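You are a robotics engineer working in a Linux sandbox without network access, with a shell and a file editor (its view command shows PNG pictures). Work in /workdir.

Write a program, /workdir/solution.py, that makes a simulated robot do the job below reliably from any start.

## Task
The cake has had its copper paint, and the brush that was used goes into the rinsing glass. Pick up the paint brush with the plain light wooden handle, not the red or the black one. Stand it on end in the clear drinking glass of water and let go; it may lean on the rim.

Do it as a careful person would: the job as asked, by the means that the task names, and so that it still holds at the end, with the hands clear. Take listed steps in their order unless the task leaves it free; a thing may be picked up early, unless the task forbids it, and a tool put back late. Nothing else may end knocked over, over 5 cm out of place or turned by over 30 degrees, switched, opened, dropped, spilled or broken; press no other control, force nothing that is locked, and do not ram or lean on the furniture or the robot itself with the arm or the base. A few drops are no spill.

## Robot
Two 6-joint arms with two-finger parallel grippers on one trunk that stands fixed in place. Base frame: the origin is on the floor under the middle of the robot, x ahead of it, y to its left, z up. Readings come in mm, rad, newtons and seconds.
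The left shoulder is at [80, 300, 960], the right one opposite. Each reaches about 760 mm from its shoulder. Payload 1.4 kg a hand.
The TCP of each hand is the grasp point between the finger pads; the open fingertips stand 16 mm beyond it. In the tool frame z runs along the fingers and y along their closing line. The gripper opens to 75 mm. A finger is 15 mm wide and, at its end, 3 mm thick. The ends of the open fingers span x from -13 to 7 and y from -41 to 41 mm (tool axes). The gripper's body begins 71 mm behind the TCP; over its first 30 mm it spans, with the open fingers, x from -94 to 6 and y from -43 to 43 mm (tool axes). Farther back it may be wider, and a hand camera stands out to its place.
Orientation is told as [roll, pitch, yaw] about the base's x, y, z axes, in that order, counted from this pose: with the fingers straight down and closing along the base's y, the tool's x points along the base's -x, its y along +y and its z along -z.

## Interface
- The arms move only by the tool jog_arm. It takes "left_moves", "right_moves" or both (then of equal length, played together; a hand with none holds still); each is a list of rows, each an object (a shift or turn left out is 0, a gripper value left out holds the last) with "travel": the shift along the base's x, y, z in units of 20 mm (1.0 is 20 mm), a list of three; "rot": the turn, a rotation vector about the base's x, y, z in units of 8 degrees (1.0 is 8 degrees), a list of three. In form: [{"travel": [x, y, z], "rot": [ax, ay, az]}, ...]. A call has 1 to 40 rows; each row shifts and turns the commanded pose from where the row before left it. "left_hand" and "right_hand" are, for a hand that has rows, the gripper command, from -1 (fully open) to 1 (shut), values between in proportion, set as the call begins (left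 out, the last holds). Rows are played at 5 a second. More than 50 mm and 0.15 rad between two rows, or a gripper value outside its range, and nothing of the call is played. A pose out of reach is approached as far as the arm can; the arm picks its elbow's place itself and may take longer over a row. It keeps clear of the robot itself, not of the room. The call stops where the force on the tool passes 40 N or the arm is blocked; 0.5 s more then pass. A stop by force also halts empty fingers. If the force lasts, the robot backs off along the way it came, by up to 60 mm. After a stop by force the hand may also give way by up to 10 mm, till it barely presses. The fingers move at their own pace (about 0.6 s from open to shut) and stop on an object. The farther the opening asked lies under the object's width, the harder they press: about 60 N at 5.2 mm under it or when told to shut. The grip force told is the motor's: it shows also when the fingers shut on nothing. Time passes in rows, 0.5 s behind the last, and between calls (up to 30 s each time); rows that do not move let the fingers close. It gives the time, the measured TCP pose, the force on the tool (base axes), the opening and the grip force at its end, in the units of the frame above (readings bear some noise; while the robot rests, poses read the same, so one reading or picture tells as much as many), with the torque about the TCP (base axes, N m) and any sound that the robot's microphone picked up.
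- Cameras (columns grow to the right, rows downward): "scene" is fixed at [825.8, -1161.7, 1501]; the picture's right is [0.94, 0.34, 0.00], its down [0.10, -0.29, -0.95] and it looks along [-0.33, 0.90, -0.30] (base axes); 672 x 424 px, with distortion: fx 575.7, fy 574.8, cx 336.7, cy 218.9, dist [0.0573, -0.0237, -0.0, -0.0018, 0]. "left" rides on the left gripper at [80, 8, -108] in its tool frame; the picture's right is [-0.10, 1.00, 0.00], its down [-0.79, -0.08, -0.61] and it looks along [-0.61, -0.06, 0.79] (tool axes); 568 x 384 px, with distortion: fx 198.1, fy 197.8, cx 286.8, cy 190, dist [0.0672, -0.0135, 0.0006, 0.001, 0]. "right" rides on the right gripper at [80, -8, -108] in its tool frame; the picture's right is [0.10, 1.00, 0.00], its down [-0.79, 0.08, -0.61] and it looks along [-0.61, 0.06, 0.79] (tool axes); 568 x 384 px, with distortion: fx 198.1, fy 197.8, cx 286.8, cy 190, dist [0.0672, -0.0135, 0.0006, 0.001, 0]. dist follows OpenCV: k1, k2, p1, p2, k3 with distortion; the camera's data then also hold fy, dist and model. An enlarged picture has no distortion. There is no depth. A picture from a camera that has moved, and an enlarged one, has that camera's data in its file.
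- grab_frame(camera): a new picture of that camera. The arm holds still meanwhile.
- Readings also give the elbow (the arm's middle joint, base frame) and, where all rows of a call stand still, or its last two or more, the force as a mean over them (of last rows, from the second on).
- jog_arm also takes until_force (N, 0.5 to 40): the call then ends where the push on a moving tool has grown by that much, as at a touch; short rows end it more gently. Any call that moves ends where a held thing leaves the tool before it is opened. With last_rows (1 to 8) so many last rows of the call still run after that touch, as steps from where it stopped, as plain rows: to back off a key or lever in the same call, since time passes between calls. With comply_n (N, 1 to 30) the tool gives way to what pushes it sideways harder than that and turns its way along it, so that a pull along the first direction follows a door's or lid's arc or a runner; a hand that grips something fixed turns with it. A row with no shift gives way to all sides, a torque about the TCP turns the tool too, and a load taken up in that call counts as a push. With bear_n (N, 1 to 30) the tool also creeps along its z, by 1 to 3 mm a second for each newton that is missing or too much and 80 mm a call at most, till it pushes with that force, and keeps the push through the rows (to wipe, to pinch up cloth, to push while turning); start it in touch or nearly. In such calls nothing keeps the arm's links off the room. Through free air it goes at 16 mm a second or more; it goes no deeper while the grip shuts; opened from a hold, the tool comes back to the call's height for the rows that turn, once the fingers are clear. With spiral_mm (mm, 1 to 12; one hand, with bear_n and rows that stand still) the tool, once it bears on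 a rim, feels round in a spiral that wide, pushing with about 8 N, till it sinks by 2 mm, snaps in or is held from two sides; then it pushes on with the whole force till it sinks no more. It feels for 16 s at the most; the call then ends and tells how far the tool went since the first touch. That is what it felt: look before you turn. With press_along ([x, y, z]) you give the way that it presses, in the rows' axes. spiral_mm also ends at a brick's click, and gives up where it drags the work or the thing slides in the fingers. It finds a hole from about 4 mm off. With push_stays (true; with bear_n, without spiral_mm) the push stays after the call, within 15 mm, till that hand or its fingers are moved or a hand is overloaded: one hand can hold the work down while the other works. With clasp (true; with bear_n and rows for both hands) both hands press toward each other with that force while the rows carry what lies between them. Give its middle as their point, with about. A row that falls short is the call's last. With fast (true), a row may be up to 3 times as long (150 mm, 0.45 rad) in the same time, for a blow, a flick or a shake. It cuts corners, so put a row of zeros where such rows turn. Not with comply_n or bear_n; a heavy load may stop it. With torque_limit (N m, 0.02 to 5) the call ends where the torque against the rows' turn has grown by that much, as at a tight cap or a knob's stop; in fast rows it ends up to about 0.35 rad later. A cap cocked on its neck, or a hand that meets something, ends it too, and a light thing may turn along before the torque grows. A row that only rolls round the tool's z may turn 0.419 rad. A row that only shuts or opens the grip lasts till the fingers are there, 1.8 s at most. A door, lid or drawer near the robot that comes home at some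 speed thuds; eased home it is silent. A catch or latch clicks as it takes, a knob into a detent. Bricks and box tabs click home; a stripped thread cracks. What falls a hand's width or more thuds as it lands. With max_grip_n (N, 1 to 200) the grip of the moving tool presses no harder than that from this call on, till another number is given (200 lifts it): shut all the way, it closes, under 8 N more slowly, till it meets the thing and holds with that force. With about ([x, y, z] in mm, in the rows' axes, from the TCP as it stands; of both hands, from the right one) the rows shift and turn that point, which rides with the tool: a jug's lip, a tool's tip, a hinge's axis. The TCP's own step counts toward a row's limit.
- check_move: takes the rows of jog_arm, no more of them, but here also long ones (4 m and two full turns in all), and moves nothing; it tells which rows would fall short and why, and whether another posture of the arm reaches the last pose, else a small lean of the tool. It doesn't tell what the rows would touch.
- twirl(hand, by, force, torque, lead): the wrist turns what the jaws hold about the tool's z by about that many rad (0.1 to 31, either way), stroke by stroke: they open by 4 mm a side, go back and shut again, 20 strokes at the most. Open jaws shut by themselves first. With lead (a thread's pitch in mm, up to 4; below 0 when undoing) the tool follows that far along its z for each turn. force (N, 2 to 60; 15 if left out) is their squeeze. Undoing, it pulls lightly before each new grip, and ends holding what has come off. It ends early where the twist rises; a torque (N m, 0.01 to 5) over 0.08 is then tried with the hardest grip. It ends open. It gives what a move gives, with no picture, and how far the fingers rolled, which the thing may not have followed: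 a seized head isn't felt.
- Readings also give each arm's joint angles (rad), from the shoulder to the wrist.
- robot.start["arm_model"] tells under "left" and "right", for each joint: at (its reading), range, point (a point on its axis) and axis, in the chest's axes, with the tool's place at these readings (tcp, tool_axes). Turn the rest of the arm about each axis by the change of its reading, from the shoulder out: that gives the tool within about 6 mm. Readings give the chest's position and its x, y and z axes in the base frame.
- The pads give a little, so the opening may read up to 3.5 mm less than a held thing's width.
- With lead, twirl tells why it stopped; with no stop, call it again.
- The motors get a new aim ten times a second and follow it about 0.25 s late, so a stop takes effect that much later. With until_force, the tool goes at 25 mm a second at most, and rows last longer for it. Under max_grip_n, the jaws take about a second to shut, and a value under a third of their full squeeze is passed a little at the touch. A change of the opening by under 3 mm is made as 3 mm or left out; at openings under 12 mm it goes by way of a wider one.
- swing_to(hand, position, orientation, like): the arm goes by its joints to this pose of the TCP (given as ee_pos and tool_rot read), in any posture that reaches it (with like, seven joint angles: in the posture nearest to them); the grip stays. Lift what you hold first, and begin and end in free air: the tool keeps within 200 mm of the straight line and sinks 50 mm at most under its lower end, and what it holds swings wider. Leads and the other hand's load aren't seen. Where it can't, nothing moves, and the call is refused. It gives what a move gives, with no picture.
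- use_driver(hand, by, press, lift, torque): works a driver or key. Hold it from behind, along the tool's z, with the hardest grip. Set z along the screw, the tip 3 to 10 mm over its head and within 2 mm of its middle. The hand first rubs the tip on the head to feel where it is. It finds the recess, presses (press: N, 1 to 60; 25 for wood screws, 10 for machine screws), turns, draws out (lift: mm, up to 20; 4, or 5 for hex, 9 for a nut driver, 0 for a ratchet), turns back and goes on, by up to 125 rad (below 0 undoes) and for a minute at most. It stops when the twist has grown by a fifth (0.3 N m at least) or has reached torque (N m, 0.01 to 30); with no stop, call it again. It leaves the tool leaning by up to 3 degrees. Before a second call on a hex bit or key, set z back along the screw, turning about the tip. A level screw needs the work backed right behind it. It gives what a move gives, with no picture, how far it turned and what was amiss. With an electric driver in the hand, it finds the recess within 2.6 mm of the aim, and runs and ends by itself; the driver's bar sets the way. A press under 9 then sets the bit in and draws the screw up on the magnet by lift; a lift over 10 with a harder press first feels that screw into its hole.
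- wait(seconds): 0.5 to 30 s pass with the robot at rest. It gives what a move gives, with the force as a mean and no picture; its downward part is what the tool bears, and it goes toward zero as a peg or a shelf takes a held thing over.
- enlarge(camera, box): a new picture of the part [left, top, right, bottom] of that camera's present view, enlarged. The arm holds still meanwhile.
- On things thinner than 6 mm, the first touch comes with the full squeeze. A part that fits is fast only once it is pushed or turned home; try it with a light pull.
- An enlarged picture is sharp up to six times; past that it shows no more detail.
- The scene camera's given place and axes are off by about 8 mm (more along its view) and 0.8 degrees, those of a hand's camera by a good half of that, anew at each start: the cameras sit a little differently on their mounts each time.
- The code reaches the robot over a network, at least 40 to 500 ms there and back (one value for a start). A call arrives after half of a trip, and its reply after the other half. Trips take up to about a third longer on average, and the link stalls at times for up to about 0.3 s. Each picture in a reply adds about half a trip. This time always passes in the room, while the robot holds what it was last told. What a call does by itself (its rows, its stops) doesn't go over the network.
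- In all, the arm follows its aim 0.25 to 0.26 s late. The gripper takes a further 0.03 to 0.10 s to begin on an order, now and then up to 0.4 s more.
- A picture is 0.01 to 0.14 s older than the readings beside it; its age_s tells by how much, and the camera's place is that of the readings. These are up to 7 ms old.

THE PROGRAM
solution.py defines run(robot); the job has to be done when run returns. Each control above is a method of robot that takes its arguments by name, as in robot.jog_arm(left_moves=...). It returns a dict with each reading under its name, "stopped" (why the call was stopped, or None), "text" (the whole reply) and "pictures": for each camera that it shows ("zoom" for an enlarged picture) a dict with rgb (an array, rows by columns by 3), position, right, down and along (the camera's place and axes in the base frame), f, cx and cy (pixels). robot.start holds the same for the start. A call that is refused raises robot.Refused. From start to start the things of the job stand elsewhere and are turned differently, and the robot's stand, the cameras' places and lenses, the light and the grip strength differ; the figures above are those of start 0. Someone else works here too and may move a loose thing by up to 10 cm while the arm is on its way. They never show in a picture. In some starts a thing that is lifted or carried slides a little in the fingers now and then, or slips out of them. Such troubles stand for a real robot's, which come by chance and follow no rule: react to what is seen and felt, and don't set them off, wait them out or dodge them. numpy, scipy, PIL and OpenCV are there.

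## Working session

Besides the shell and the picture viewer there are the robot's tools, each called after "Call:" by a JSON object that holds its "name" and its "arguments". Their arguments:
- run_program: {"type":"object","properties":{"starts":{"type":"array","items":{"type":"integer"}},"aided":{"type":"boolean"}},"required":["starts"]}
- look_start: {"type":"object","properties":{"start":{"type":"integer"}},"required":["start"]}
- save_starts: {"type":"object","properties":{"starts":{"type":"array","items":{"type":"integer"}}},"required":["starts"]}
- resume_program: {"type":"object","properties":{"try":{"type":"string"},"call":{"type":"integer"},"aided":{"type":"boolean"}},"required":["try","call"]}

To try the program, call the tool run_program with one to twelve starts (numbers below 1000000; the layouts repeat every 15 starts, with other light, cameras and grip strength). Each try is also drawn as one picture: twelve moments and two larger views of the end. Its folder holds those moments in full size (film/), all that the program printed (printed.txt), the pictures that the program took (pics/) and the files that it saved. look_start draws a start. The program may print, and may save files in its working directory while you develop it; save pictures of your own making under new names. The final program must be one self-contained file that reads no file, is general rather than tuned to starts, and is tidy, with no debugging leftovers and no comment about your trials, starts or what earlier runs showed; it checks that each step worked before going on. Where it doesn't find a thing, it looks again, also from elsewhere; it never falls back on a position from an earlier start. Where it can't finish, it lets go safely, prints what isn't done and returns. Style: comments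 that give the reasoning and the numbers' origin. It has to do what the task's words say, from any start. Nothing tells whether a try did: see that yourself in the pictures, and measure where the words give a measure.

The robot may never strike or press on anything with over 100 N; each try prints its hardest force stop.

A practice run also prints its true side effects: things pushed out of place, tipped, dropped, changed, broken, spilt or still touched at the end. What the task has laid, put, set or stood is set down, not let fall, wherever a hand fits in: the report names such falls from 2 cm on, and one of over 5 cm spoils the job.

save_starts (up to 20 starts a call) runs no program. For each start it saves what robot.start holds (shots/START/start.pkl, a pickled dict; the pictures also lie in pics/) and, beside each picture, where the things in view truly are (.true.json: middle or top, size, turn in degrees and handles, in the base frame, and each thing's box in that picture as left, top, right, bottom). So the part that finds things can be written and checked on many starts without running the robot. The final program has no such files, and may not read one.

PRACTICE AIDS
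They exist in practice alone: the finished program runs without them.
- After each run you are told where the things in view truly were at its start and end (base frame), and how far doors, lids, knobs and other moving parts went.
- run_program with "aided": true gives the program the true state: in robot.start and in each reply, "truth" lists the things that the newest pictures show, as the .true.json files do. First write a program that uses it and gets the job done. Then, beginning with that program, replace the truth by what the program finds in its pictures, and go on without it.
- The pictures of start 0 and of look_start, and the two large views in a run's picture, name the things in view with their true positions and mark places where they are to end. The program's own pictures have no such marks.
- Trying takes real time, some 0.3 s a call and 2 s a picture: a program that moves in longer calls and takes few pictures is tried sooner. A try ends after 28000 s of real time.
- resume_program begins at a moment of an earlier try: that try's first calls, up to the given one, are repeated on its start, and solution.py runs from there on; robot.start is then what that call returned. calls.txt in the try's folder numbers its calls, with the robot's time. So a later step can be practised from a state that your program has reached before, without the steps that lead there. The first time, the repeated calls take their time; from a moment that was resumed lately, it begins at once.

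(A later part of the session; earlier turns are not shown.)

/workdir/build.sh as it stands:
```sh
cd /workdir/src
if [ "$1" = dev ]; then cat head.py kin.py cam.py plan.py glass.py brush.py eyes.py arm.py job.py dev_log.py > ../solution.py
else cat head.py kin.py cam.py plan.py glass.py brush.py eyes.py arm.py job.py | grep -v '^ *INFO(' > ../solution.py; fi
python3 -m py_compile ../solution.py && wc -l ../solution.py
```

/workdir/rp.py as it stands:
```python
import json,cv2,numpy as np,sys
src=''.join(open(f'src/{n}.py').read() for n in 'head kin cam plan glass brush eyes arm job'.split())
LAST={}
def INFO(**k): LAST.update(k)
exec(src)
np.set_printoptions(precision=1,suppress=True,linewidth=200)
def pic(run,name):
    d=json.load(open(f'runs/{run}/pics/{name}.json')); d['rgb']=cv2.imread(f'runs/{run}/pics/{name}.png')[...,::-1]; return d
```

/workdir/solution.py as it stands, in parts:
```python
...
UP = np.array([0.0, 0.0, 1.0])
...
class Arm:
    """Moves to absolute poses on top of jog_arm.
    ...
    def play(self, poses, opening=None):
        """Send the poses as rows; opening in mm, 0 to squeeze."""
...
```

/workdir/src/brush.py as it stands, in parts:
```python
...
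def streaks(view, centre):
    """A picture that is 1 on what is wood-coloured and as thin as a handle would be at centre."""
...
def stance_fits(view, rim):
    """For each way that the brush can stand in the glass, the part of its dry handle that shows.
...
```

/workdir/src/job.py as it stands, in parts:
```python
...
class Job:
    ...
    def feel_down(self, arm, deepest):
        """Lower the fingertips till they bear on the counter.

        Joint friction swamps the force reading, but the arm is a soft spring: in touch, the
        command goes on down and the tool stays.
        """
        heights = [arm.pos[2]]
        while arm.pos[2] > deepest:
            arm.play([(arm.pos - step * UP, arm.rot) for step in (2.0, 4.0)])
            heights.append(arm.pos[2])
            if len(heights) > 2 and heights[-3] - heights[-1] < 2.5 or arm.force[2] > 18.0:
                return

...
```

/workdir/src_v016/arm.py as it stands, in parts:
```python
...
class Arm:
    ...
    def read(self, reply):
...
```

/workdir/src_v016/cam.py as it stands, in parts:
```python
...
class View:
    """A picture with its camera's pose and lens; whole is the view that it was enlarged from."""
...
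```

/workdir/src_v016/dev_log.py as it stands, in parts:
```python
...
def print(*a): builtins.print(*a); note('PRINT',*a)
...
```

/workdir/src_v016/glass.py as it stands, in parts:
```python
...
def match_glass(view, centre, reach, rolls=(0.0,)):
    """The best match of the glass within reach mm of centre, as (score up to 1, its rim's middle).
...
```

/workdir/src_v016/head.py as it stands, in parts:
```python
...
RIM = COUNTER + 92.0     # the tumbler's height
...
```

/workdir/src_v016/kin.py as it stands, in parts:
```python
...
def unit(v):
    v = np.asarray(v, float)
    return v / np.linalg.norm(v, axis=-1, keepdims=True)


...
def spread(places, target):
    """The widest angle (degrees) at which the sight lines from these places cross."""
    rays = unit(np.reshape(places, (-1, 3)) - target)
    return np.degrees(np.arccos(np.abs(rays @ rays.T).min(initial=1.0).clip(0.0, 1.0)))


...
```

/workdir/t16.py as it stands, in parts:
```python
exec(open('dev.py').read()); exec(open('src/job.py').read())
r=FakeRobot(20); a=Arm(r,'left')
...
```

Call:
{"name": "run_program", "arguments": {"starts": [312,313,314,329,344,325,326,316,322,319,321,324], "aided": false}}

```text
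start 312: the program ran to its end; ended at 95 s after 62 calls; force stops 0; side effects: none; picture: runs/021_start312/film.png
truly, at the start (base frame, mm): wooden paint brush middle [372.0, -237.0, 918.0], turned 82.0 degrees; rinsing glass middle [560.0, -193.0, 960.0], turned -90.0 degrees; top tool cabinet drawer middle [552.0, 335.0, 779.0], slid to 0.0 (shut 0.0, open 475.0); wooden paint brush bristles middle [385.0, -152.0, 918.0], turned to 0.3 degrees (shut 0.0, open 55.0); pink icing comb middle [630.0, -400.0, 915.0], turned -90.0 degrees; wide black brush middle [614.0, 46.0, 919.0], turned -86.0 degrees; fine red brush middle [656.0, 55.0, 917.0], turned -93.0 degrees
truly, at the end (base frame, mm): wooden paint brush middle [544.0, -217.0, 1003.0], turned 61.0 degrees; rinsing glass middle [560.0, -193.0, 960.0], turned -90.0 degrees; pink icing comb middle [630.0, -400.0, 915.0], turned -90.0 degrees; small paint bowl middle [678.0, -263.0, 937.0], turned -90.0 degrees; top tool cabinet drawer middle [552.0, 335.0, 779.0], slid to 0.0 (shut 0.0, open 475.0); wide black brush bristles middle [620.0, -44.0, 920.0], turned to 0.4 degrees (shut 0.0, open 55.0); wide black brush middle [614.0, 46.0, 919.0], turned -86.0 degrees; fine red brush middle [656.0, 55.0, 917.0], turned -93.0 degrees
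truly, parts that move: top tool cabinet drawer slides from 0 (shut) to 475 (open) mm: 0 at the start, 0 to 0 on the way, 0 at the end; wooden paint brush bristles turns from 0 (shut) to 55 (open) degrees: 0.3 at the start, -0.2 to 0.4 on the way, -0.1 at the end; wide black brush bristles turns from 0 (shut) to 55 (open) degrees: 0.4 at the start, 0.4 to 0.4 on the way, 0.4 at the end; fine red brush bristles turns from 0 (shut) to 55 (open) degrees: 0.3 at the start, 0.3 to 0.3 on the way, 0.3 at the end; left base cupboard door turns from 0 (shut) to 108 (open) degrees: 0 at the start, 0 to 0 on the way, 0 at the end; turntable platter turns from 0 (shut) to 360 (open) degrees: 0 at the start, 0 to 0 on the way, 0 at the end
The wooden brush stands in the glass.

start 313: the program ran to its end; ended at 82 s after 79 calls; force stops 0; side effects: none; picture: runs/021_start313/film.png
truly, at the start (base frame, mm): wooden paint brush middle [398.0, 88.0, 918.0], turned 129.0 degrees; rinsing glass middle [560.0, 61.0, 960.0], turned -90.0 degrees; wooden paint brush bristles middle [344.0, 154.0, 918.0], turned to 0.3 degrees (shut 0.0, open 55.0); wide black brush middle [614.0, 300.0, 919.0], turned -86.0 degrees; wide black brush bristles middle [620.0, 210.0, 920.0], turned to 0.4 degrees (shut 0.0, open 55.0); top tool cabinet drawer middle [552.0, 285.0, 779.0], slid to 0.0 (shut 0.0, open 475.0); fine red brush middle [656.0, 309.0, 917.0], turned -93.0 degrees; pink icing comb middle [630.0, -450.0, 915.0], turned -90.0 degrees
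truly, at the end (base frame, mm): wooden paint brush middle [583.0, 43.0, 1002.0], turned 149.0 degrees; rinsing glass middle [560.0, 61.0, 960.0], turned -90.0 degrees; wide black brush middle [614.0, 300.0, 919.0], turned -86.0 degrees; wide black brush bristles middle [620.0, 210.0, 920.0], turned to 0.4 degrees (shut 0.0, open 55.0); fine red brush middle [656.0, 309.0, 917.0], turned -93.0 degrees; fine red brush bristles middle [652.0, 227.0, 917.0], turned to 0.3 degrees (shut 0.0, open 55.0); pink icing comb middle [630.0, -450.0, 915.0], turned -90.0 degrees; top tool cabinet drawer middle [552.0, 285.0, 779.0], slid to 0.0 (shut 0.0, open 475.0)
truly, parts that move: wooden paint brush bristles turns from 0 (shut) to 55 (open) degrees: 0.3 at the start, -2.3 to 0.5 on the way, -0 at the end; wide black brush bristles turns from 0 (shut) to 55 (open) degrees: 0.4 at the start, 0.4 to 0.4 on the way, 0.4 at the end; top tool cabinet drawer slides from 0 (shut) to 475 (open) mm: 0 at the start, 0 to 0 on the way, 0 at the end; fine red brush bristles turns from 0 (shut) to 55 (open) degrees: 0.3 at the start, 0.3 to 0.3 on the way, 0.3 at the end; second tool cabinet drawer slides from 0 (shut) to 475 (open) mm: 0 at the start, 0 to 0 on the way, 0 at the end; turntable platter turns from 0 (shut) to 360 (open) degrees: 0 at the start, 0 to 0 on the way, 0 at the end
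Starting over: the brush isn't under the hand
The wooden brush stands in the glass.

start 314: the program ran to its end; ended at 87 s after 65 calls; force stops 0; side effects: none; picture: runs/021_start314/film.png
truly, at the start (base frame, mm): wooden paint brush middle [463.0, -21.0, 918.0], turned 102.0 degrees; rinsing glass middle [709.0, -50.0, 960.0], turned -90.0 degrees; wooden paint brush bristles middle [445.0, 63.0, 918.0], turned to 0.3 degrees (shut 0.0, open 55.0); top tool cabinet drawer middle [552.0, 335.0, 779.0], slid to 0.0 (shut 0.0, open 475.0); pink icing comb middle [630.0, -400.0, 915.0], turned -90.0 degrees
truly, at the end (base frame, mm): wooden paint brush middle [680.0, -51.0, 1002.0], turned -1.0 degrees; rinsing glass middle [709.0, -50.0, 960.0], turned -90.0 degrees; pink icing comb middle [630.0, -400.0, 915.0], turned -90.0 degrees; top tool cabinet drawer middle [552.0, 335.0, 779.0], slid to 0.0 (shut 0.0, open 475.0)
truly, parts that move: wooden paint brush bristles turns from 0 (shut) to 55 (open) degrees: 0.3 at the start, -0.4 to 0.4 on the way, -0.2 at the end; top tool cabinet drawer slides from 0 (shut) to 475 (open) mm: 0 at the start, 0 to 0 on the way, 0 at the end; wide black brush bristles turns from 0 (shut) to 55 (open) degrees: 0.4 at the start, 0.4 to 0.4 on the way, 0.4 at the end; fine red brush bristles turns from 0 (shut) to 55 (open) degrees: 0.3 at the start, 0.3 to 0.3 on the way, 0.3 at the end; turntable platter turns from 0 (shut) to 360 (open) degrees: 0 at the start, 0 to 0 on the way, 0 at the end
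The wooden brush stands in the glass.

start 329: the program ran to its end; ended at 73 s after 65 calls; force stops 0; side effects: none; picture: runs/021_start329/film.png
truly, at the start (base frame, mm): wooden paint brush middle [463.0, -21.0, 918.0], turned 102.0 degrees; rinsing glass middle [709.0, -50.0, 960.0], turned -90.0 degrees; wooden paint brush bristles middle [445.0, 63.0, 918.0], turned to 0.3 degrees (shut 0.0, open 55.0); top tool cabinet drawer middle [552.0, 335.0, 779.0], slid to 0.0 (shut 0.0, open 475.0); pink icing comb middle [630.0, -400.0, 915.0], turned -90.0 degrees
truly, at the end (base frame, mm): wooden paint brush middle [680.0, -48.0, 1002.0], turned -2.0 degrees; rinsing glass middle [709.0, -50.0, 960.0], turned -90.0 degrees; pink icing comb middle [630.0, -400.0, 915.0], turned -90.0 degrees; top tool cabinet drawer middle [552.0, 335.0, 779.0], slid to 0.0 (shut 0.0, open 475.0)
truly, parts that move: wooden paint brush bristles turns from 0 (shut) to 55 (open) degrees: 0.3 at the start, -0.1 to 0.4 on the way, -0.1 at the end; top tool cabinet drawer slides from 0 (shut) to 475 (open) mm: 0 at the start, 0 to 0 on the way, 0 at the end; wide black brush bristles turns from 0 (shut) to 55 (open) degrees: 0.4 at the start, 0.4 to 0.4 on the way, 0.4 at the end; turntable platter turns from 0 (shut) to 360 (open) degrees: 0 at the start, 0 to 0 on the way, 0 at the end; fine red brush bristles turns from 0 (shut) to 55 (open) degrees: 0.3 at the start, 0.3 to 0.3 on the way, 0.3 at the end
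The wooden brush stands in the glass.

start 344: the program ran to its end; ended at 213 s after 156 calls; force stops 0; side effects: none; picture: runs/021_start344/film.png
truly, at the start (base frame, mm): wooden paint brush middle [463.0, -21.0, 918.0], turned 102.0 degrees; rinsing glass middle [709.0, -50.0, 960.0], turned -90.0 degrees; wooden paint brush bristles middle [445.0, 63.0, 918.0], turned to 0.3 degrees (shut 0.0, open 55.0); top tool cabinet drawer middle [552.0, 335.0, 779.0], slid to 0.0 (shut 0.0, open 475.0); pink icing comb middle [630.0, -400.0, 915.0], turned -90.0 degrees
truly, at the end (base frame, mm): wooden paint brush middle [680.0, -45.0, 1002.0], turned -6.0 degrees; rinsing glass middle [709.0, -50.0, 960.0], turned -90.0 degrees; pink icing comb middle [630.0, -400.0, 915.0], turned -90.0 degrees; top tool cabinet drawer middle [552.0, 335.0, 779.0], slid to 0.0 (shut 0.0, open 475.0)
truly, parts that move: wooden paint brush bristles turns from 0 (shut) to 55 (open) degrees: 0.3 at the start, -0.3 to 0.4 on the way, -0.1 at the end; top tool cabinet drawer slides from 0 (shut) to 475 (open) mm: 0 at the start, 0 to 0 on the way, 0 at the end; wide black brush bristles turns from 0 (shut) to 55 (open) degrees: 0.4 at the start, 0.4 to 0.4 on the way, 0.4 at the end; turntable platter turns from 0 (shut) to 360 (open) degrees: 0 at the start, 0 to 0 on the way, 0 at the end; fine red brush bristles turns from 0 (shut) to 55 (open) degrees: 0.3 at the start, 0.3 to 0.3 on the way, 0.3 at the end
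Starting over: the brush isn't in the fingers
Starting over: can't see both the glass and the wooden brush on the counter
The wooden brush stands in the glass.

start 325: the program ran to its end; ended at 128 s after 100 calls; force stops 0; side effects: none; picture: runs/021_start325/film.png
truly, at the start (base frame, mm): wooden paint brush middle [433.0, 154.0, 918.0], turned 5.0 degrees; rinsing glass middle [610.0, 162.0, 960.0], turned -90.0 degrees; wooden paint brush bristles middle [518.0, 162.0, 918.0], turned to 0.3 degrees (shut 0.0, open 55.0); top tool cabinet drawer middle [602.0, 385.0, 779.0], slid to 0.0 (shut 0.0, open 475.0); wide black brush bristles middle [670.0, 311.0, 920.0], turned to 0.4 degrees (shut 0.0, open 55.0); wide black brush middle [664.0, 401.0, 919.0], turned -86.0 degrees; pink icing comb middle [680.0, -350.0, 915.0], turned -90.0 degrees; second tool cabinet drawer middle [602.0, 385.0, 635.0], slid to 0.0 (shut 0.0, open 475.0); fine red brush middle [706.0, 410.0, 917.0], turned -93.0 degrees; left base cupboard door middle [404.0, -142.0, 510.0], turned to 0.0 degrees (shut 0.0, open 108.0)
truly, at the end (base frame, mm): wooden paint brush middle [639.0, 156.0, 1002.0], turned 170.0 degrees; rinsing glass middle [610.0, 162.0, 960.0], turned -90.0 degrees; wide black brush bristles middle [670.0, 311.0, 920.0], turned to 0.4 degrees (shut 0.0, open 55.0); wide black brush middle [664.0, 401.0, 919.0], turned -86.0 degrees; pink icing comb middle [680.0, -350.0, 915.0], turned -90.0 degrees; fine red brush bristles middle [702.0, 328.0, 917.0], turned to 0.3 degrees (shut 0.0, open 55.0); fine red brush middle [706.0, 410.0, 917.0], turned -93.0 degrees
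truly, parts that move: wooden paint brush bristles turns from 0 (shut) to 55 (open) degrees: 0.3 at the start, -6.7 to 0.5 on the way, 0.1 at the end; top tool cabinet drawer slides from 0 (shut) to 475 (open) mm: 0 at the start, 0 to 0 on the way, 0 at the end; wide black brush bristles turns from 0 (shut) to 55 (open) degrees: 0.4 at the start, 0.4 to 0.4 on the way, 0.4 at the end; second tool cabinet drawer slides from 0 (shut) to 475 (open) mm: 0 at the start, 0 to 0 on the way, 0 at the end; left base cupboard door turns from 0 (shut) to 108 (open) degrees: 0 at the start, 0 to 0 on the way, 0 at the end; fine red brush bristles turns from 0 (shut) to 55 (open) degrees: 0.3 at the start, 0.3 to 0.3 on the way, 0.3 at the end; turntable platter turns from 0 (shut) to 360 (open) degrees: 0 at the start, 0 to 0 on the way, 0 at the end
The wooden brush stands in the glass.

start 326: the program ran to its end; ended at 118 s after 101 calls; force stops 0; side effects: none; picture: runs/021_start326/film.png
truly, at the start (base frame, mm): wooden paint brush middle [488.0, 211.0, 918.0], turned -24.0 degrees; rinsing glass middle [560.0, 30.0, 960.0], turned -90.0 degrees; wooden paint brush bristles middle [566.0, 177.0, 918.0], turned to 0.3 degrees (shut 0.0, open 55.0); wide black brush middle [614.0, 269.0, 919.0], turned -86.0 degrees; wide black brush bristles middle [620.0, 179.0, 920.0], turned to 0.4 degrees (shut 0.0, open 55.0); top tool cabinet drawer middle [552.0, 385.0, 779.0], slid to 0.0 (shut 0.0, open 475.0); fine red brush middle [656.0, 278.0, 917.0], turned -93.0 degrees; pink icing comb middle [630.0, -350.0, 915.0], turned -90.0 degrees
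truly, at the end (base frame, mm): wooden paint brush middle [589.0, 35.0, 1002.0], turned -173.0 degrees; rinsing glass middle [560.0, 30.0, 960.0], turned -90.0 degrees; wide black brush middle [614.0, 269.0, 919.0], turned -86.0 degrees; pink icing comb middle [630.0, -350.0, 915.0], turned -90.0 degrees; wide black brush bristles middle [620.0, 179.0, 920.0], turned to 0.4 degrees (shut 0.0, open 55.0); fine red brush middle [656.0, 278.0, 917.0], turned -93.0 degrees; fine red brush bristles middle [652.0, 196.0, 917.0], turned to 0.3 degrees (shut 0.0, open 55.0); top tool cabinet drawer middle [552.0, 385.0, 779.0], slid to 0.0 (shut 0.0, open 475.0)
truly, parts that move: wooden paint brush bristles turns from 0 (shut) to 55 (open) degrees: 0.3 at the start, -4 to 0.5 on the way, 0.1 at the end; wide black brush bristles turns from 0 (shut) to 55 (open) degrees: 0.4 at the start, 0.4 to 0.4 on the way, 0.4 at the end; top tool cabinet drawer slides from 0 (shut) to 475 (open) mm: 0 at the start, 0 to 0 on the way, 0 at the end; fine red brush bristles turns from 0 (shut) to 55 (open) degrees: 0.3 at the start, 0.3 to 0.3 on the way, 0.3 at the end; second tool cabinet drawer slides from 0 (shut) to 475 (open) mm: 0 at the start, 0 to 0 on the way, 0 at the end; turntable platter turns from 0 (shut) to 360 (open) degrees: 0 at the start, 0 to 0 on the way, 0 at the end
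The wooden brush stands in the glass.

start 316: the program ran to its end; ended at 64 s after 62 calls; force stops 0; side effects: none; picture: runs/021_start316/film.png
truly, at the start (base frame, mm): wooden paint brush middle [508.0, -132.0, 918.0], turned 114.0 degrees; rinsing glass middle [610.0, -134.0, 960.0], turned -90.0 degrees; wooden paint brush bristles middle [473.0, -54.0, 918.0], turned to 0.3 degrees (shut 0.0, open 55.0); top tool cabinet drawer middle [602.0, 335.0, 779.0], slid to 0.0 (shut 0.0, open 475.0); pink icing comb middle [680.0, -400.0, 915.0], turned -90.0 degrees; second tool cabinet drawer middle [602.0, 335.0, 635.0], slid to 0.0 (shut 0.0, open 475.0); left base cupboard door middle [404.0, -192.0, 510.0], turned to 0.0 degrees (shut 0.0, open 108.0); wide black brush middle [664.0, 105.0, 919.0], turned -86.0 degrees; small paint bowl middle [728.0, -204.0, 937.0], turned -90.0 degrees; fine red brush middle [706.0, 114.0, 917.0], turned -93.0 degrees
truly, at the end (base frame, mm): wooden paint brush middle [638.0, -127.0, 1002.0], turned -162.0 degrees; rinsing glass middle [610.0, -134.0, 960.0], turned -90.0 degrees; pink icing comb middle [680.0, -400.0, 915.0], turned -90.0 degrees; wide black brush middle [664.0, 105.0, 919.0], turned -86.0 degrees; top tool cabinet drawer middle [602.0, 335.0, 779.0], slid to 0.0 (shut 0.0, open 475.0); small paint bowl middle [728.0, -204.0, 937.0], turned -90.0 degrees
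truly, parts that move: wooden paint brush bristles turns from 0 (shut) to 55 (open) degrees: 0.3 at the start, -0.8 to 0.4 on the way, 0.2 at the end; top tool cabinet drawer slides from 0 (shut) to 475 (open) mm: 0 at the start, 0 to 0 on the way, 0 at the end; second tool cabinet drawer slides from 0 (shut) to 475 (open) mm: 0 at the start, 0 to 0 on the way, 0 at the end; left base cupboard door turns from 0 (shut) to 108 (open) degrees: 0 at the start, 0 to 0 on the way, 0 at the end; wide black brush bristles turns from 0 (shut) to 55 (open) degrees: 0.4 at the start, 0.4 to 0.4 on the way, 0.4 at the end; turntable platter turns from 0 (shut) to 360 (open) degrees: 0 at the start, 0 to 0 on the way, 0 at the end; fine red brush bristles turns from 0 (shut) to 55 (open) degrees: 0.3 at the start, 0.3 to 0.3 on the way, 0.3 at the end
The wooden brush stands in the glass.

start 322: the program ran to its end; ended at 121 s after 115 calls; force stops 0; side effects: none; picture: runs/021_start322/film.png
truly, at the start (base frame, mm): wooden paint brush middle [431.0, 20.0, 918.0], turned -32.0 degrees; rinsing glass middle [610.0, 81.0, 960.0], turned -90.0 degrees; top tool cabinet drawer middle [602.0, 335.0, 779.0], slid to 0.0 (shut 0.0, open 475.0); wooden paint brush bristles middle [503.0, -26.0, 918.0], turned to 0.3 degrees (shut 0.0, open 55.0); pink icing comb middle [680.0, -400.0, 915.0], turned -90.0 degrees; second tool cabinet drawer middle [602.0, 335.0, 635.0], slid to 0.0 (shut 0.0, open 475.0); left base cupboard door middle [404.0, -192.0, 510.0], turned to 0.0 degrees (shut 0.0, open 108.0)
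truly, at the end (base frame, mm): wooden paint brush middle [602.0, 53.0, 1002.0], turned 73.0 degrees; rinsing glass middle [610.0, 81.0, 960.0], turned -90.0 degrees; wide black brush middle [664.0, 320.0, 919.0], turned -86.0 degrees; pink icing comb middle [680.0, -400.0, 915.0], turned -90.0 degrees; fine red brush middle [706.0, 329.0, 917.0], turned -93.0 degrees; top tool cabinet drawer middle [602.0, 335.0, 779.0], slid to 0.0 (shut 0.0, open 475.0)
truly, parts that move: top tool cabinet drawer slides from 0 (shut) to 475 (open) mm: 0 at the start, 0 to 0 on the way, 0 at the end; wooden paint brush bristles turns from 0 (shut) to 55 (open) degrees: 0.3 at the start, -3.3 to 0.5 on the way, -0.1 at the end; second tool cabinet drawer slides from 0 (shut) to 475 (open) mm: 0 at the start, 0 to 0 on the way, 0 at the end; left base cupboard door turns from 0 (shut) to 108 (open) degrees: 0 at the start, 0 to 0 on the way, 0 at the end; wide black brush bristles turns from 0 (shut) to 55 (open) degrees: 0.4 at the start, 0.4 to 0.4 on the way, 0.4 at the end; fine red brush bristles turns from 0 (shut) to 55 (open) degrees: 0.3 at the start, 0.3 to 0.3 on the way, 0.3 at the end; turntable platter turns from 0 (shut) to 360 (open) degrees: 0 at the start, 0 to 0 on the way, 0 at the end
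Starting over: the brush isn't under the hand
The wooden brush stands in the glass.

start 319: the program ran to its end; ended at 71 s after 60 calls; force stops 0; side effects: none; picture: runs/021_start319/film.png
truly, at the start (base frame, mm): wooden paint brush middle [439.0, -31.0, 918.0], turned -134.0 degrees; rinsing glass middle [560.0, -190.0, 960.0], turned -90.0 degrees; top tool cabinet drawer middle [552.0, 285.0, 779.0], slid to 0.0 (shut 0.0, open 475.0); pink icing comb middle [630.0, -450.0, 915.0], turned -90.0 degrees; wooden paint brush bristles middle [380.0, -93.0, 918.0], turned to 0.3 degrees (shut 0.0, open 55.0); wide black brush middle [614.0, 49.0, 919.0], turned -86.0 degrees; fine red brush middle [656.0, 58.0, 917.0], turned -93.0 degrees
truly, at the end (base frame, mm): wooden paint brush middle [589.0, -185.0, 1003.0], turned -165.0 degrees; rinsing glass middle [560.0, -190.0, 960.0], turned -90.0 degrees; small paint bowl middle [678.0, -260.0, 937.0], turned -90.0 degrees; pink icing comb middle [630.0, -450.0, 915.0], turned -90.0 degrees; top tool cabinet drawer middle [552.0, 285.0, 779.0], slid to 0.0 (shut 0.0, open 475.0); wide black brush middle [614.0, 49.0, 919.0], turned -86.0 degrees; wide black brush bristles middle [620.0, -41.0, 920.0], turned to 0.4 degrees (shut 0.0, open 55.0); fine red brush middle [656.0, 58.0, 917.0], turned -93.0 degrees
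truly, parts that move: top tool cabinet drawer slides from 0 (shut) to 475 (open) mm: 0 at the start, 0 to 0 on the way, 0 at the end; wooden paint brush bristles turns from 0 (shut) to 55 (open) degrees: 0.3 at the start, -3.1 to 0.4 on the way, 0.2 at the end; wide black brush bristles turns from 0 (shut) to 55 (open) degrees: 0.4 at the start, 0.4 to 0.4 on the way, 0.4 at the end; fine red brush bristles turns from 0 (shut) to 55 (open) degrees: 0.3 at the start, 0.3 to 0.3 on the way, 0.3 at the end; second tool cabinet drawer slides from 0 (shut) to 475 (open) mm: 0 at the start, 0 to 0 on the way, 0 at the end; turntable platter turns from 0 (shut) to 360 (open) degrees: 0 at the start, 0 to 0 on the way, 0 at the end
The wooden brush stands in the glass.

start 321: the program ran to its end; ended at 76 s after 60 calls; force stops 0; side effects: none; picture: runs/021_start321/film.png
truly, at the start (base frame, mm): wooden paint brush middle [395.0, -126.0, 918.0], turned 65.0 degrees; rinsing glass middle [560.0, -123.0, 960.0], turned -90.0 degrees; top tool cabinet drawer middle [552.0, 385.0, 779.0], slid to 0.0 (shut 0.0, open 475.0); wide black brush middle [614.0, 116.0, 919.0], turned -86.0 degrees; wooden paint brush bristles middle [432.0, -49.0, 918.0], turned to 0.3 degrees (shut 0.0, open 55.0); fine red brush middle [656.0, 125.0, 917.0], turned -93.0 degrees; pink icing comb middle [630.0, -350.0, 915.0], turned -90.0 degrees; wide black brush bristles middle [620.0, 26.0, 920.0], turned to 0.4 degrees (shut 0.0, open 55.0); fine red brush bristles middle [652.0, 43.0, 917.0], turned to 0.3 degrees (shut 0.0, open 55.0)
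truly, at the end (base frame, mm): wooden paint brush middle [589.0, -123.0, 1002.0], turned 180.0 degrees; rinsing glass middle [560.0, -123.0, 960.0], turned -90.0 degrees; pink icing comb middle [630.0, -350.0, 915.0], turned -90.0 degrees; wide black brush middle [614.0, 116.0, 919.0], turned -86.0 degrees; small paint bowl middle [678.0, -194.0, 937.0], turned -90.0 degrees; fine red brush middle [656.0, 125.0, 917.0], turned -93.0 degrees; top tool cabinet drawer middle [552.0, 385.0, 779.0], slid to 0.0 (shut 0.0, open 475.0); wide black brush bristles middle [620.0, 26.0, 920.0], turned to 0.4 degrees (shut 0.0, open 55.0)
truly, parts that move: top tool cabinet drawer slides from 0 (shut) to 475 (open) mm: 0 at the start, 0 to 0 on the way, 0 at the end; wooden paint brush bristles turns from 0 (shut) to 55 (open) degrees: 0.3 at the start, -7.2 to 0.4 on the way, 0.2 at the end; wide black brush bristles turns from 0 (shut) to 55 (open) degrees: 0.4 at the start, 0.4 to 0.4 on the way, 0.4 at the end; fine red brush bristles turns from 0 (shut) to 55 (open) degrees: 0.3 at the start, 0.3 to 0.3 on the way, 0.3 at the end; left base cupboard door turns from 0 (shut) to 108 (open) degrees: 0 at the start, 0 to 0 on the way, 0 at the end; turntable platter turns from 0 (shut) to 360 (open) degrees: 0 at the start, 0 to 0 on the way, 0 at the end
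The wooden brush stands in the glass.

start 324: the program ran to its end; ended at 57 s after 61 calls; force stops 0; side effects: none; picture: runs/021_start324/film.png
truly, at the start (base frame, mm): wooden paint brush middle [416.0, -93.0, 918.0], turned -168.0 degrees; rinsing glass middle [560.0, -8.0, 960.0], turned -90.0 degrees; wide black brush middle [614.0, 231.0, 919.0], turned -86.0 degrees; top tool cabinet drawer middle [552.0, 285.0, 779.0], slid to 0.0 (shut 0.0, open 475.0); wide black brush bristles middle [620.0, 141.0, 920.0], turned to 0.4 degrees (shut 0.0, open 55.0); fine red brush middle [656.0, 240.0, 917.0], turned -93.0 degrees; wooden paint brush bristles middle [332.0, -111.0, 918.0], turned to 0.3 degrees (shut 0.0, open 55.0); pink icing comb middle [630.0, -450.0, 915.0], turned -90.0 degrees
truly, at the end (base frame, mm): wooden paint brush middle [583.0, 10.0, 1002.0], turned -143.0 degrees; rinsing glass middle [560.0, -8.0, 960.0], turned -90.0 degrees; wide black brush middle [614.0, 231.0, 919.0], turned -86.0 degrees; wide black brush bristles middle [620.0, 141.0, 920.0], turned to 0.4 degrees (shut 0.0, open 55.0); fine red brush middle [656.0, 240.0, 917.0], turned -93.0 degrees; pink icing comb middle [630.0, -450.0, 915.0], turned -90.0 degrees; top tool cabinet drawer middle [552.0, 285.0, 779.0], slid to 0.0 (shut 0.0, open 475.0); small paint bowl middle [678.0, -78.0, 937.0], turned -90.0 degrees
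truly, parts that move: top tool cabinet drawer slides from 0 (shut) to 475 (open) mm: 0 at the start, 0 to 0 on the way, 0 at the end; wide black brush bristles turns from 0 (shut) to 55 (open) degrees: 0.4 at the start, 0.4 to 0.4 on the way, 0.4 at the end; wooden paint brush bristles turns from 0 (shut) to 55 (open) degrees: 0.3 at the start, -3 to 0.4 on the way, 0.2 at the end; fine red brush bristles turns from 0 (shut) to 55 (open) degrees: 0.3 at the start, 0.3 to 0.3 on the way, 0.3 at the end; turntable platter turns from 0 (shut) to 360 (open) degrees: 0 at the start, 0 to 0 on the way, 0 at the end
The wooden brush stands in the glass.
```

View /workdir/runs/021_start344/film.png

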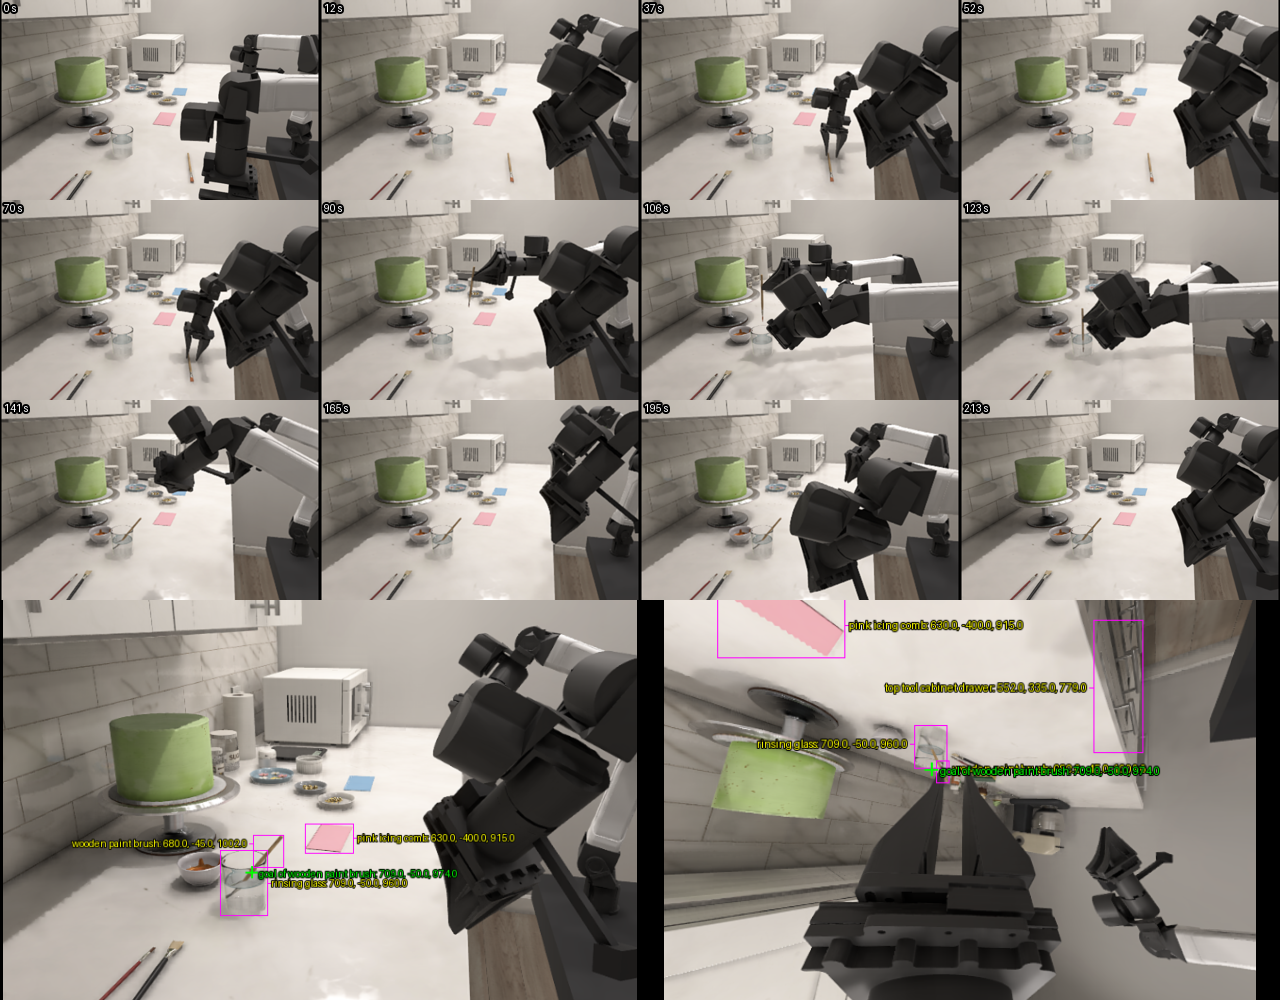

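```bash
cd /workdir && awk '{printf "%s:%s:%s ", $1,$2,substr($4,1,1)}' runs/021_start344/calls.txt; echo; ls runs/021_start344/pics/*.png | sed 's/.*\///;s/.png//' | tr '\n' ' '
```

```text
1:3.0:j 2:6.1:j 3:6.5:g 4:7.5:e 5:8.6:e 6:9.4:g 7:10.1:e 8:11.0:e 9:11.8:g 10:12.4:e 11:13.3:e 12:14.2:e 13:20.0:j 14:20.4:g 15:22.8:j 16:23.2:g 17:25.1:j 18:26.5:j 19:27.9:j 20:29.8:j 21:31.4:j 22:33.5:j 23:34.6:j 24:36.6:j 25:38.3:j 26:40.8:j 27:46.0:j 28:46.5:g 29:47.1:e 30:48.0:e 31:48.8:g 32:49.4:e 33:50.2:e 34:51.0:g 35:51.7:e 36:52.6:e 37:53.4:e 38:59.3:j 39:59.7:g 40:62.0:j 41:62.5:g 42:64.3:j 43:65.7:j 44:67.1:j 45:68.4:j 46:69.8:j 47:71.2:j 48:72.6:j 49:74.5:j 50:76.1:j 51:78.1:j 52:80.0:j 53:82.1:j 54:90.0:j 55:90.5:g 56:91.2:e 57:91.8:e 58:97.7:j 59:98.2:g 60:98.9:e 61:99.8:e 62:101.4:j 63:105.2:j 64:105.7:g 65:106.3:e 66:107.0:e 67:108.0:g 68:108.7:e 69:109.5:e 70:111.2:j 71:113.6:j 72:114.2:g 73:114.9:e 74:115.5:e 75:116.5:g 76:117.1:e 77:118.0:e 78:119.7:j 79:122.7:j 80:124.6:j 81:126.2:j 82:128.9:j 83:133.5:j 84:134.0:g 85:134.8:e 86:135.6:e 87:136.2:g 88:136.9:e 89:137.7:e 90:140.9:j 91:141.4:g 92:142.1:e 93:142.8:e 94:146.9:j 95:147.4:g 96:148.1:e 97:149.0:e 98:149.7:e 99:150.5:e 100:151.3:g 101:151.9:e 102:153.1:e 103:153.8:e 104:154.6:e 105:155.3:g 106:156.0:e 107:156.9:e 108:157.9:e 109:158.7:e 110:159.6:e 111:162.5:j 112:165.1:j 113:165.6:g 114:166.2:e 115:167.2:e 116:168.0:e 117:168.7:e 118:169.4:g 119:170.0:e 120:171.0:e 121:171.8:e 122:172.5:e 123:173.4:g 124:174.2:e 125:175.1:e 126:176.1:e 127:176.9:e 128:177.7:e 129:180.9:j 130:184.1:j 131:184.5:g 132:185.2:e 133:186.1:e 134:186.8:e 135:187.5:e 136:188.3:g 137:188.9:e 138:189.8:e 139:190.8:e 140:191.6:e 141:192.3:e 142:193.0:g 143:193.7:e 144:194.5:e 145:195.6:e 146:196.3:e 147:197.0:e 148:200.0:j 149:200.4:g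 150:201.1:e 151:201.9:e 152:206.5:j 153:207.0:g 154:207.6:e 155:208.4:e 156:212.6:j 
000_left 000_right 000_scene 004_scene 005_zoom 006_zoom 007_right 008_zoom 009_zoom 010_left 012_zoom 013_zoom 014_zoom 017_right 019_right 035_scene 036_zoom 037_zoom 038_right 039_zoom 040_zoom 041_left 042_zoom 044_zoom 045_zoom 048_right 050_right 069_scene 070_zoom 071_zoom 074_left 075_zoom 076_zoom 080_scene 081_zoom 082_zoom 083_left 084_zoom 085_zoom 089_scene 090_zoom 091_zoom 092_left 093_zoom 094_zoom 103_scene 104_zoom 105_zoom 106_left 107_zoom 108_zoom 110_left 112_zoom 113_zoom 115_scene 116_zoom 117_zoom 118_zoom 119_zoom 120_right 121_zoom 122_zoom 123_zoom 124_zoom 125_left 127_zoom 128_zoom 129_zoom 130_zoom 131_zoom 135_scene 136_zoom 137_zoom 138_zoom 139_zoom 140_right 141_zoom 142_zoom 143_zoom 144_zoom 145_left 146_zoom 147_zoom 149_zoom 150_zoom 151_zoom 154_scene 155_zoom 156_zoom 157_zoom 158_zoom 159_right 160_zoom 161_zoom 162_zoom 163_zoom 164_zoom 165_left 166_zoom 167_zoom 169_zoom 170_zoom 171_zoom 173_scene 174_zoom 175_zoom 177_left 178_zoom 179_zoom 
```

```bash
cd /workdir && python3 - <<'EOF'
exec(open('/workdir/rp.py').read())
R='021_start344'; G=np.array([709.,-50,RIM]); F={}; T=[]
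for cam,w,a,b in(('scene','103_scene','104_zoom','105_zoom'),('left','106_left','107_zoom','108_zoom'),('left','110_left','112_zoom','113_zoom'),('scene','173_scene','174_zoom','175_zoom'),('left','177_left','178_zoom','179_zoom')):
    v=View(pic(R,w),cam); s,rim=match_glass(View(pic(R,a),cam,v),G,45.,v.doubt[3]*np.array([-1.3,0,1.3]))
    rim=v.position+unit(rim-v.position)*np.linalg.norm(G-v.position); z=View(pic(R,b),cam,v)
    F[w]=(v.position,stance_fits(z,rim)); print(w,'rim %.2f'%s,'stance %.2f'%F[w][1].max())
    T.append((cv2.resize(pic(R,b)['rgb'][...,::-1],(330,240)),cv2.cvtColor(cv2.resize((streaks(z,rim)*255).astype(np.uint8),(330,240)),cv2.COLOR_GRAY2BGR)))
for a in F:
    for b in F:
        if a<b: print(a,b,'angle %.0f'%spread([F[a][0],F[b][0]],G),'%.2f'%np.minimum(F[a][1],F[b][1]).max())
row=[cv2.resize(pic(R,n)['rgb'][...,::-1],(330,240)) for n in('005_zoom','017_right','019_right','048_right','050_right')]
cv2.imwrite('pics/a.png',np.vstack([np.hstack([t[0] for t in T]),np.hstack([t[1] for t in T]),np.hstack(row)]))
EOF
```

```text
103_scene rim 0.63 stance 0.79
106_left rim 0.63 stance 1.00
110_left rim 0.69 stance 1.00
173_scene rim 0.75 stance 1.00
177_left rim 0.64 stance 1.00
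103_scene 106_left angle 26 0.70
103_scene 110_left angle 41 0.62
103_scene 173_scene angle 0 0.77
103_scene 177_left angle 32 0.70
106_left 110_left angle 15 1.00
106_left 173_scene angle 26 1.00
106_left 177_left angle 6 1.00
110_left 173_scene angle 41 1.00
110_left 177_left angle 9 1.00
173_scene 177_left angle 32 1.00
```

View /workdir/pics/a.png

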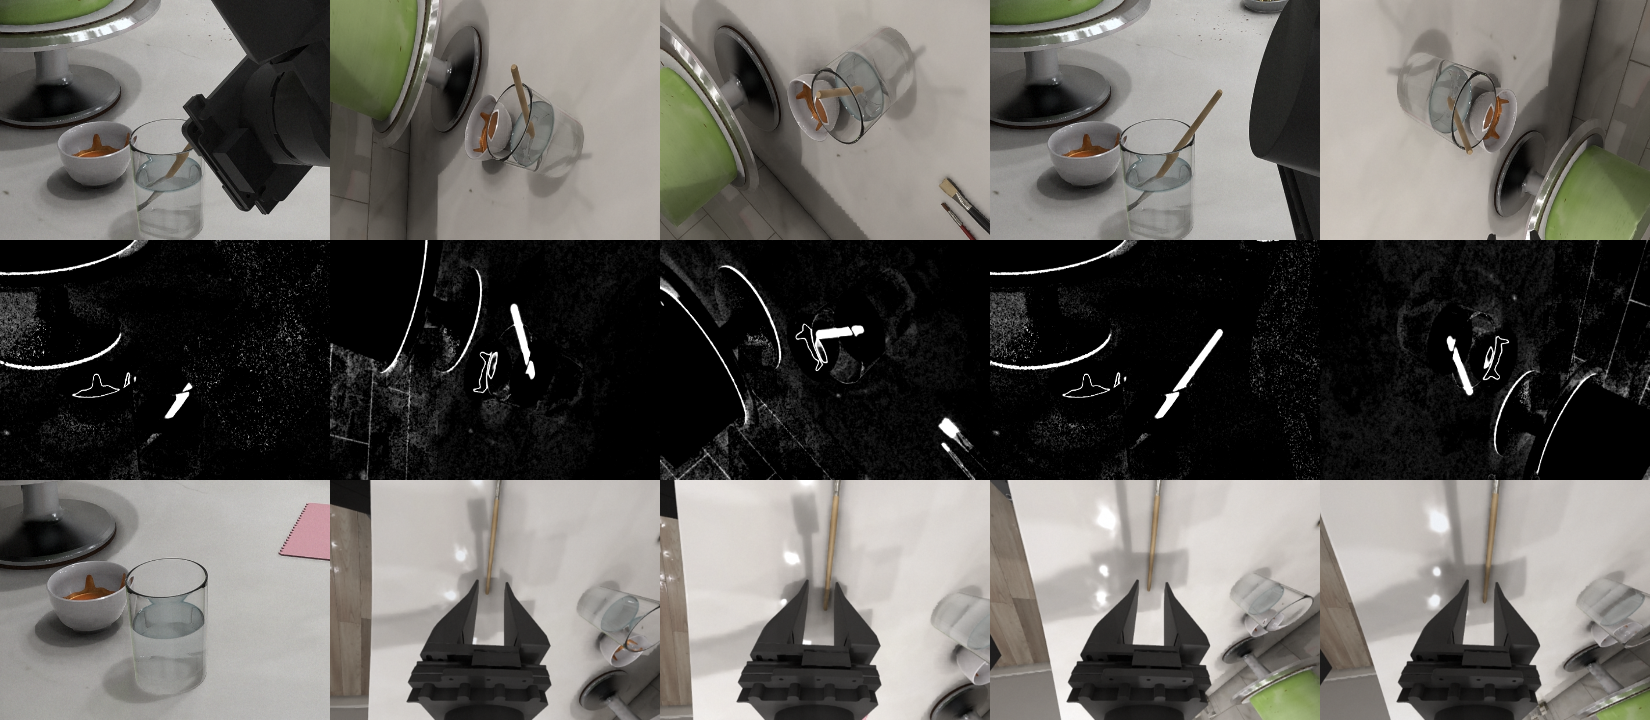

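```bash
cd /workdir && cp solution.py final_021.py && cat >> solution.py <<'EOF'


def run(robot):
    class Stub: start = dict(robot.start, arm_model=None)
    arm = Arm.__new__(Arm); arm.robot, arm.hand = robot, "right"
    arm.chain = type("C", (), {"used": [0, 1, 3, 4, 5, 6]})
    arm.read(robot.start)
    print(arm.pos, arm.force)
    for _ in range(8):
        arm.play([(arm.pos - step * UP, arm.rot) for step in (2.0, 4.0)])
        print(arm.pos, arm.force)
EOF
```

```text
(no output)
```

Call:
{"name": "resume_program", "arguments": {"try": "021_start344", "call": 17, "aided": true}}

```text
start 344: the program ran to its end; ended at 36 s after 8 calls; force stops 0; side effects: none; picture: runs/022_start344/film.png
truly, at the start (base frame, mm): wooden paint brush middle [463.0, -21.0, 918.0], turned 102.0 degrees; rinsing glass middle [709.0, -50.0, 960.0], turned -90.0 degrees; wooden paint brush bristles middle [445.0, 63.0, 918.0], turned to 0.3 degrees (shut 0.0, open 55.0); top tool cabinet drawer middle [552.0, 335.0, 779.0], slid to 0.0 (shut 0.0, open 475.0); pink icing comb middle [630.0, -400.0, 915.0], turned -90.0 degrees
truly, at the end (base frame, mm): wooden paint brush middle [463.0, -21.0, 918.0], turned 102.0 degrees; rinsing glass middle [709.0, -50.0, 960.0], turned -90.0 degrees; wooden paint brush bristles middle [445.0, 63.0, 918.0], turned to 0.3 degrees (shut 0.0, open 55.0); wide black brush bristles middle [769.0, 99.0, 920.0], turned to 0.4 degrees (shut 0.0, open 55.0); small paint bowl middle [827.0, -120.0, 937.0], turned -90.0 degrees; pink icing comb middle [630.0, -400.0, 915.0], turned -90.0 degrees; wide black brush middle [763.0, 189.0, 919.0], turned -86.0 degrees; top tool cabinet drawer middle [552.0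, 335.0, 779.0], slid to 0.0 (shut 0.0, open 475.0); fine red brush middle [805.0, 198.0, 917.0], turned -93.0 degrees
truly, parts that move: wooden paint brush bristles turns from 0 (shut) to 55 (open) degrees: 0.3 at the start, 0.3 to 0.3 on the way, 0.3 at the end; top tool cabinet drawer slides from 0 (shut) to 475 (open) mm: 0 at the start, 0 to 0 on the way, 0 at the end; wide black brush bristles turns from 0 (shut) to 55 (open) degrees: 0.4 at the start, 0.4 to 0.4 on the way, 0.4 at the end
[463.  -63.9 939.8] [-1.1 -0.7 -2.4]
[463.8 -63.4 940.3] [7.6 1.7 1.5]
[465.  -62.8 938.1] [4.  1.4 0. ]
[464.3 -63.  934. ] [3.5 1.3 1.7]
[464.5 -63.1 931.5] [ 3.1 -0.3  1.5]
[465.1 -62.4 928.9] [2.  0.2 0.6]
[465.4 -62.4 927.5] [2.8 0.1 3.4]
[465.3 -62.3 927.4] [5.8 1.1 5.7]
[465.4 -62.6 927.2] [ 6.1 -0.4  7.3]
```

```bash
cd /workdir && cp final_021.py solution.py && python3 - <<'EOF'
import re,glob
import numpy as np
seqs=[]
for f in sorted(glob.glob('runs/01[0-57]*/notes.txt')):
    cur=[];prev=None
    for l in open(f):
        m=re.match(r'\s+jog (\w) (\d+) (\S+) \[(.*?)\] F \[(.*?)\] (\S+)',l)
        if not m: continue
        n=int(m[2]); z=float(m[4].split()[2]); fz=float(m[5].split()[2])
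        if n==2 and z<990:
            if not cur: cur=[prev]
            cur.append((z,fz))
        elif cur: seqs.append((f[5:16],cur)); cur=[]
        prev=(z,fz)
from collections import Counter
print(sorted(Counter(len(c)-1 for _,c in seqs).items()))
for r,c in seqs:
    if len(c)<=4: print(r,c)
print('first two steps',np.percentile([c[0][0]-c[2][0] for _,c in seqs if len(c)>2],[0,5,25,50,100]))
print('total drop',np.percentile([c[0][0]-c[-1][0] for _,c in seqs],[0,5,25,50,100]))
print('final Fz',np.percentile([c[-1][1] for _,c in seqs],[0,5,50,95,100]))
EOF
```

```text
[(2, 19), (3, 12), (4, 31), (5, 27), (6, 10), (10, 1)]
010_start21 [(938.0, 2.0), (937.0, 4.0), (937.0, 8.0)]
010_start22 [(939.0, 1.0), (935.0, 5.0), (935.0, 7.0), (935.0, 7.0)]
010_start22 [(936.0, 1.0), (933.0, 0.0), (933.0, 4.0), (933.0, 5.0)]
010_start23 [(938.0, 1.0), (932.0, 1.0), (932.0, 5.0), (932.0, 6.0)]
011_start24 [(932.0, 1.0), (931.0, 5.0), (931.0, 5.0)]
011_start30 [(936.0, 4.0), (933.0, 3.0), (933.0, 4.0), (933.0, 5.0)]
011_start31 [(936.0, 1.0), (936.0, 4.0), (936.0, 6.0)]
011_start33 [(934.0, 4.0), (933.0, 4.0), (933.0, 6.0)]
011_start34 [(936.0, 3.0), (936.0, 5.0), (936.0, 6.0)]
012_start36 [(940.0, -2.0), (940.0, 4.0), (940.0, 5.0)]
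012_start37 [(937.0, -0.0), (937.0, 4.0), (936.0, 5.0)]
013_start45 [(934.0, 1.0), (933.0, 2.0), (933.0, 4.0)]
013_start46 [(936.0, 1.0), (934.0, 3.0), (933.0, 5.0)]
013_start48 [(938.0, -0.0), (934.0, 4.0), (933.0, 5.0), (933.0, 6.0)]
013_start49 [(936.0, 4.0), (936.0, 6.0), (936.0, 6.0)]
013_start51 [(940.0, -1.0), (940.0, 4.0), (940.0, 7.0)]
013_start52 [(935.0, 2.0), (935.0, 5.0), (935.0, 5.0)]
013_start54 [(932.0, 2.0), (932.0, 4.0), (932.0, 6.0)]
014_start52 [(935.0, 2.0), (935.0, 4.0), (935.0, 5.0)]
014_start60 [(938.0, 2.0), (932.0, 2.0), (932.0, 6.0), (932.0, 7.0)]
014_start61 [(937.0, 1.0), (935.0, 5.0), (935.0, 5.0)]
014_start63 [(934.0, 5.0), (933.0, 4.0), (933.0, 5.0)]
014_start64 [(940.0, 2.0), (936.0, 3.0), (936.0, 6.0), (936.0, 6.0)]
014_start65 [(938.0, 3.0), (936.0, 4.0), (935.0, 6.0), (935.0, 8.0)]
015_start70 [(937.0, 2.0), (932.0, 2.0), (931.0, 5.0), (931.0, 5.0)]
015_start72 [(939.0, -0.0), (936.0, 2.0), (934.0, 4.0), (934.0, 5.0)]
015_start75 [(934.0, 3.0), (932.0, 4.0), (932.0, 0.0)]
015_start76 [(936.0, 1.0), (936.0, 4.0), (936.0, 6.0)]
015_start76 [(938.0, 3.0), (935.0, 4.0), (935.0, 3.0)]
015_start76 [(937.0, 1.0), (933.0, 1.0), (932.0, 4.0), (932.0, 5.0)]
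017_start13 [(940.0, -0.0), (937.0, 1.0), (935.0, 3.0), (935.0, 6.0)]
first two steps [ 0.  0.  5.  7. 10.]
total drop [ 0.  0.  5.  9. 21.]
final Fz [ 0.   5.   6.5  9.  10. ]
```

```bash
cd /workdir && python3 - <<'EOF'
def sub(path, old, new):
    s = open(path).read()
    assert s.count(old) == 1, (path, old, s.count(old))
    open(path, 'w').write(s.replace(old, new))
sub('src/job.py', '''        command goes on down and the tool stays.
        """
        heights = [arm.pos[2]]
''', '''        command goes on down 8 mm in two steps and the tool stays. The first step doesn't
        count, since the joints may stick as they set off.
        """
        heights = []
''')
EOF
sh build.sh && diff final_021.py solution.py; awk 'length>110' solution.py; md5sum solution.py
```

```text
1220 ../solution.py
1049c1049,1050
<         command goes on down and the tool stays.
---
>         command goes on down 8 mm in two steps and the tool stays. The first step doesn't
>         count, since the joints may stick as they set off.
1051c1052
<         heights = [arm.pos[2]]
---
>         heights = []
811d7bbc989acc63da218946b011cca9  solution.py
```

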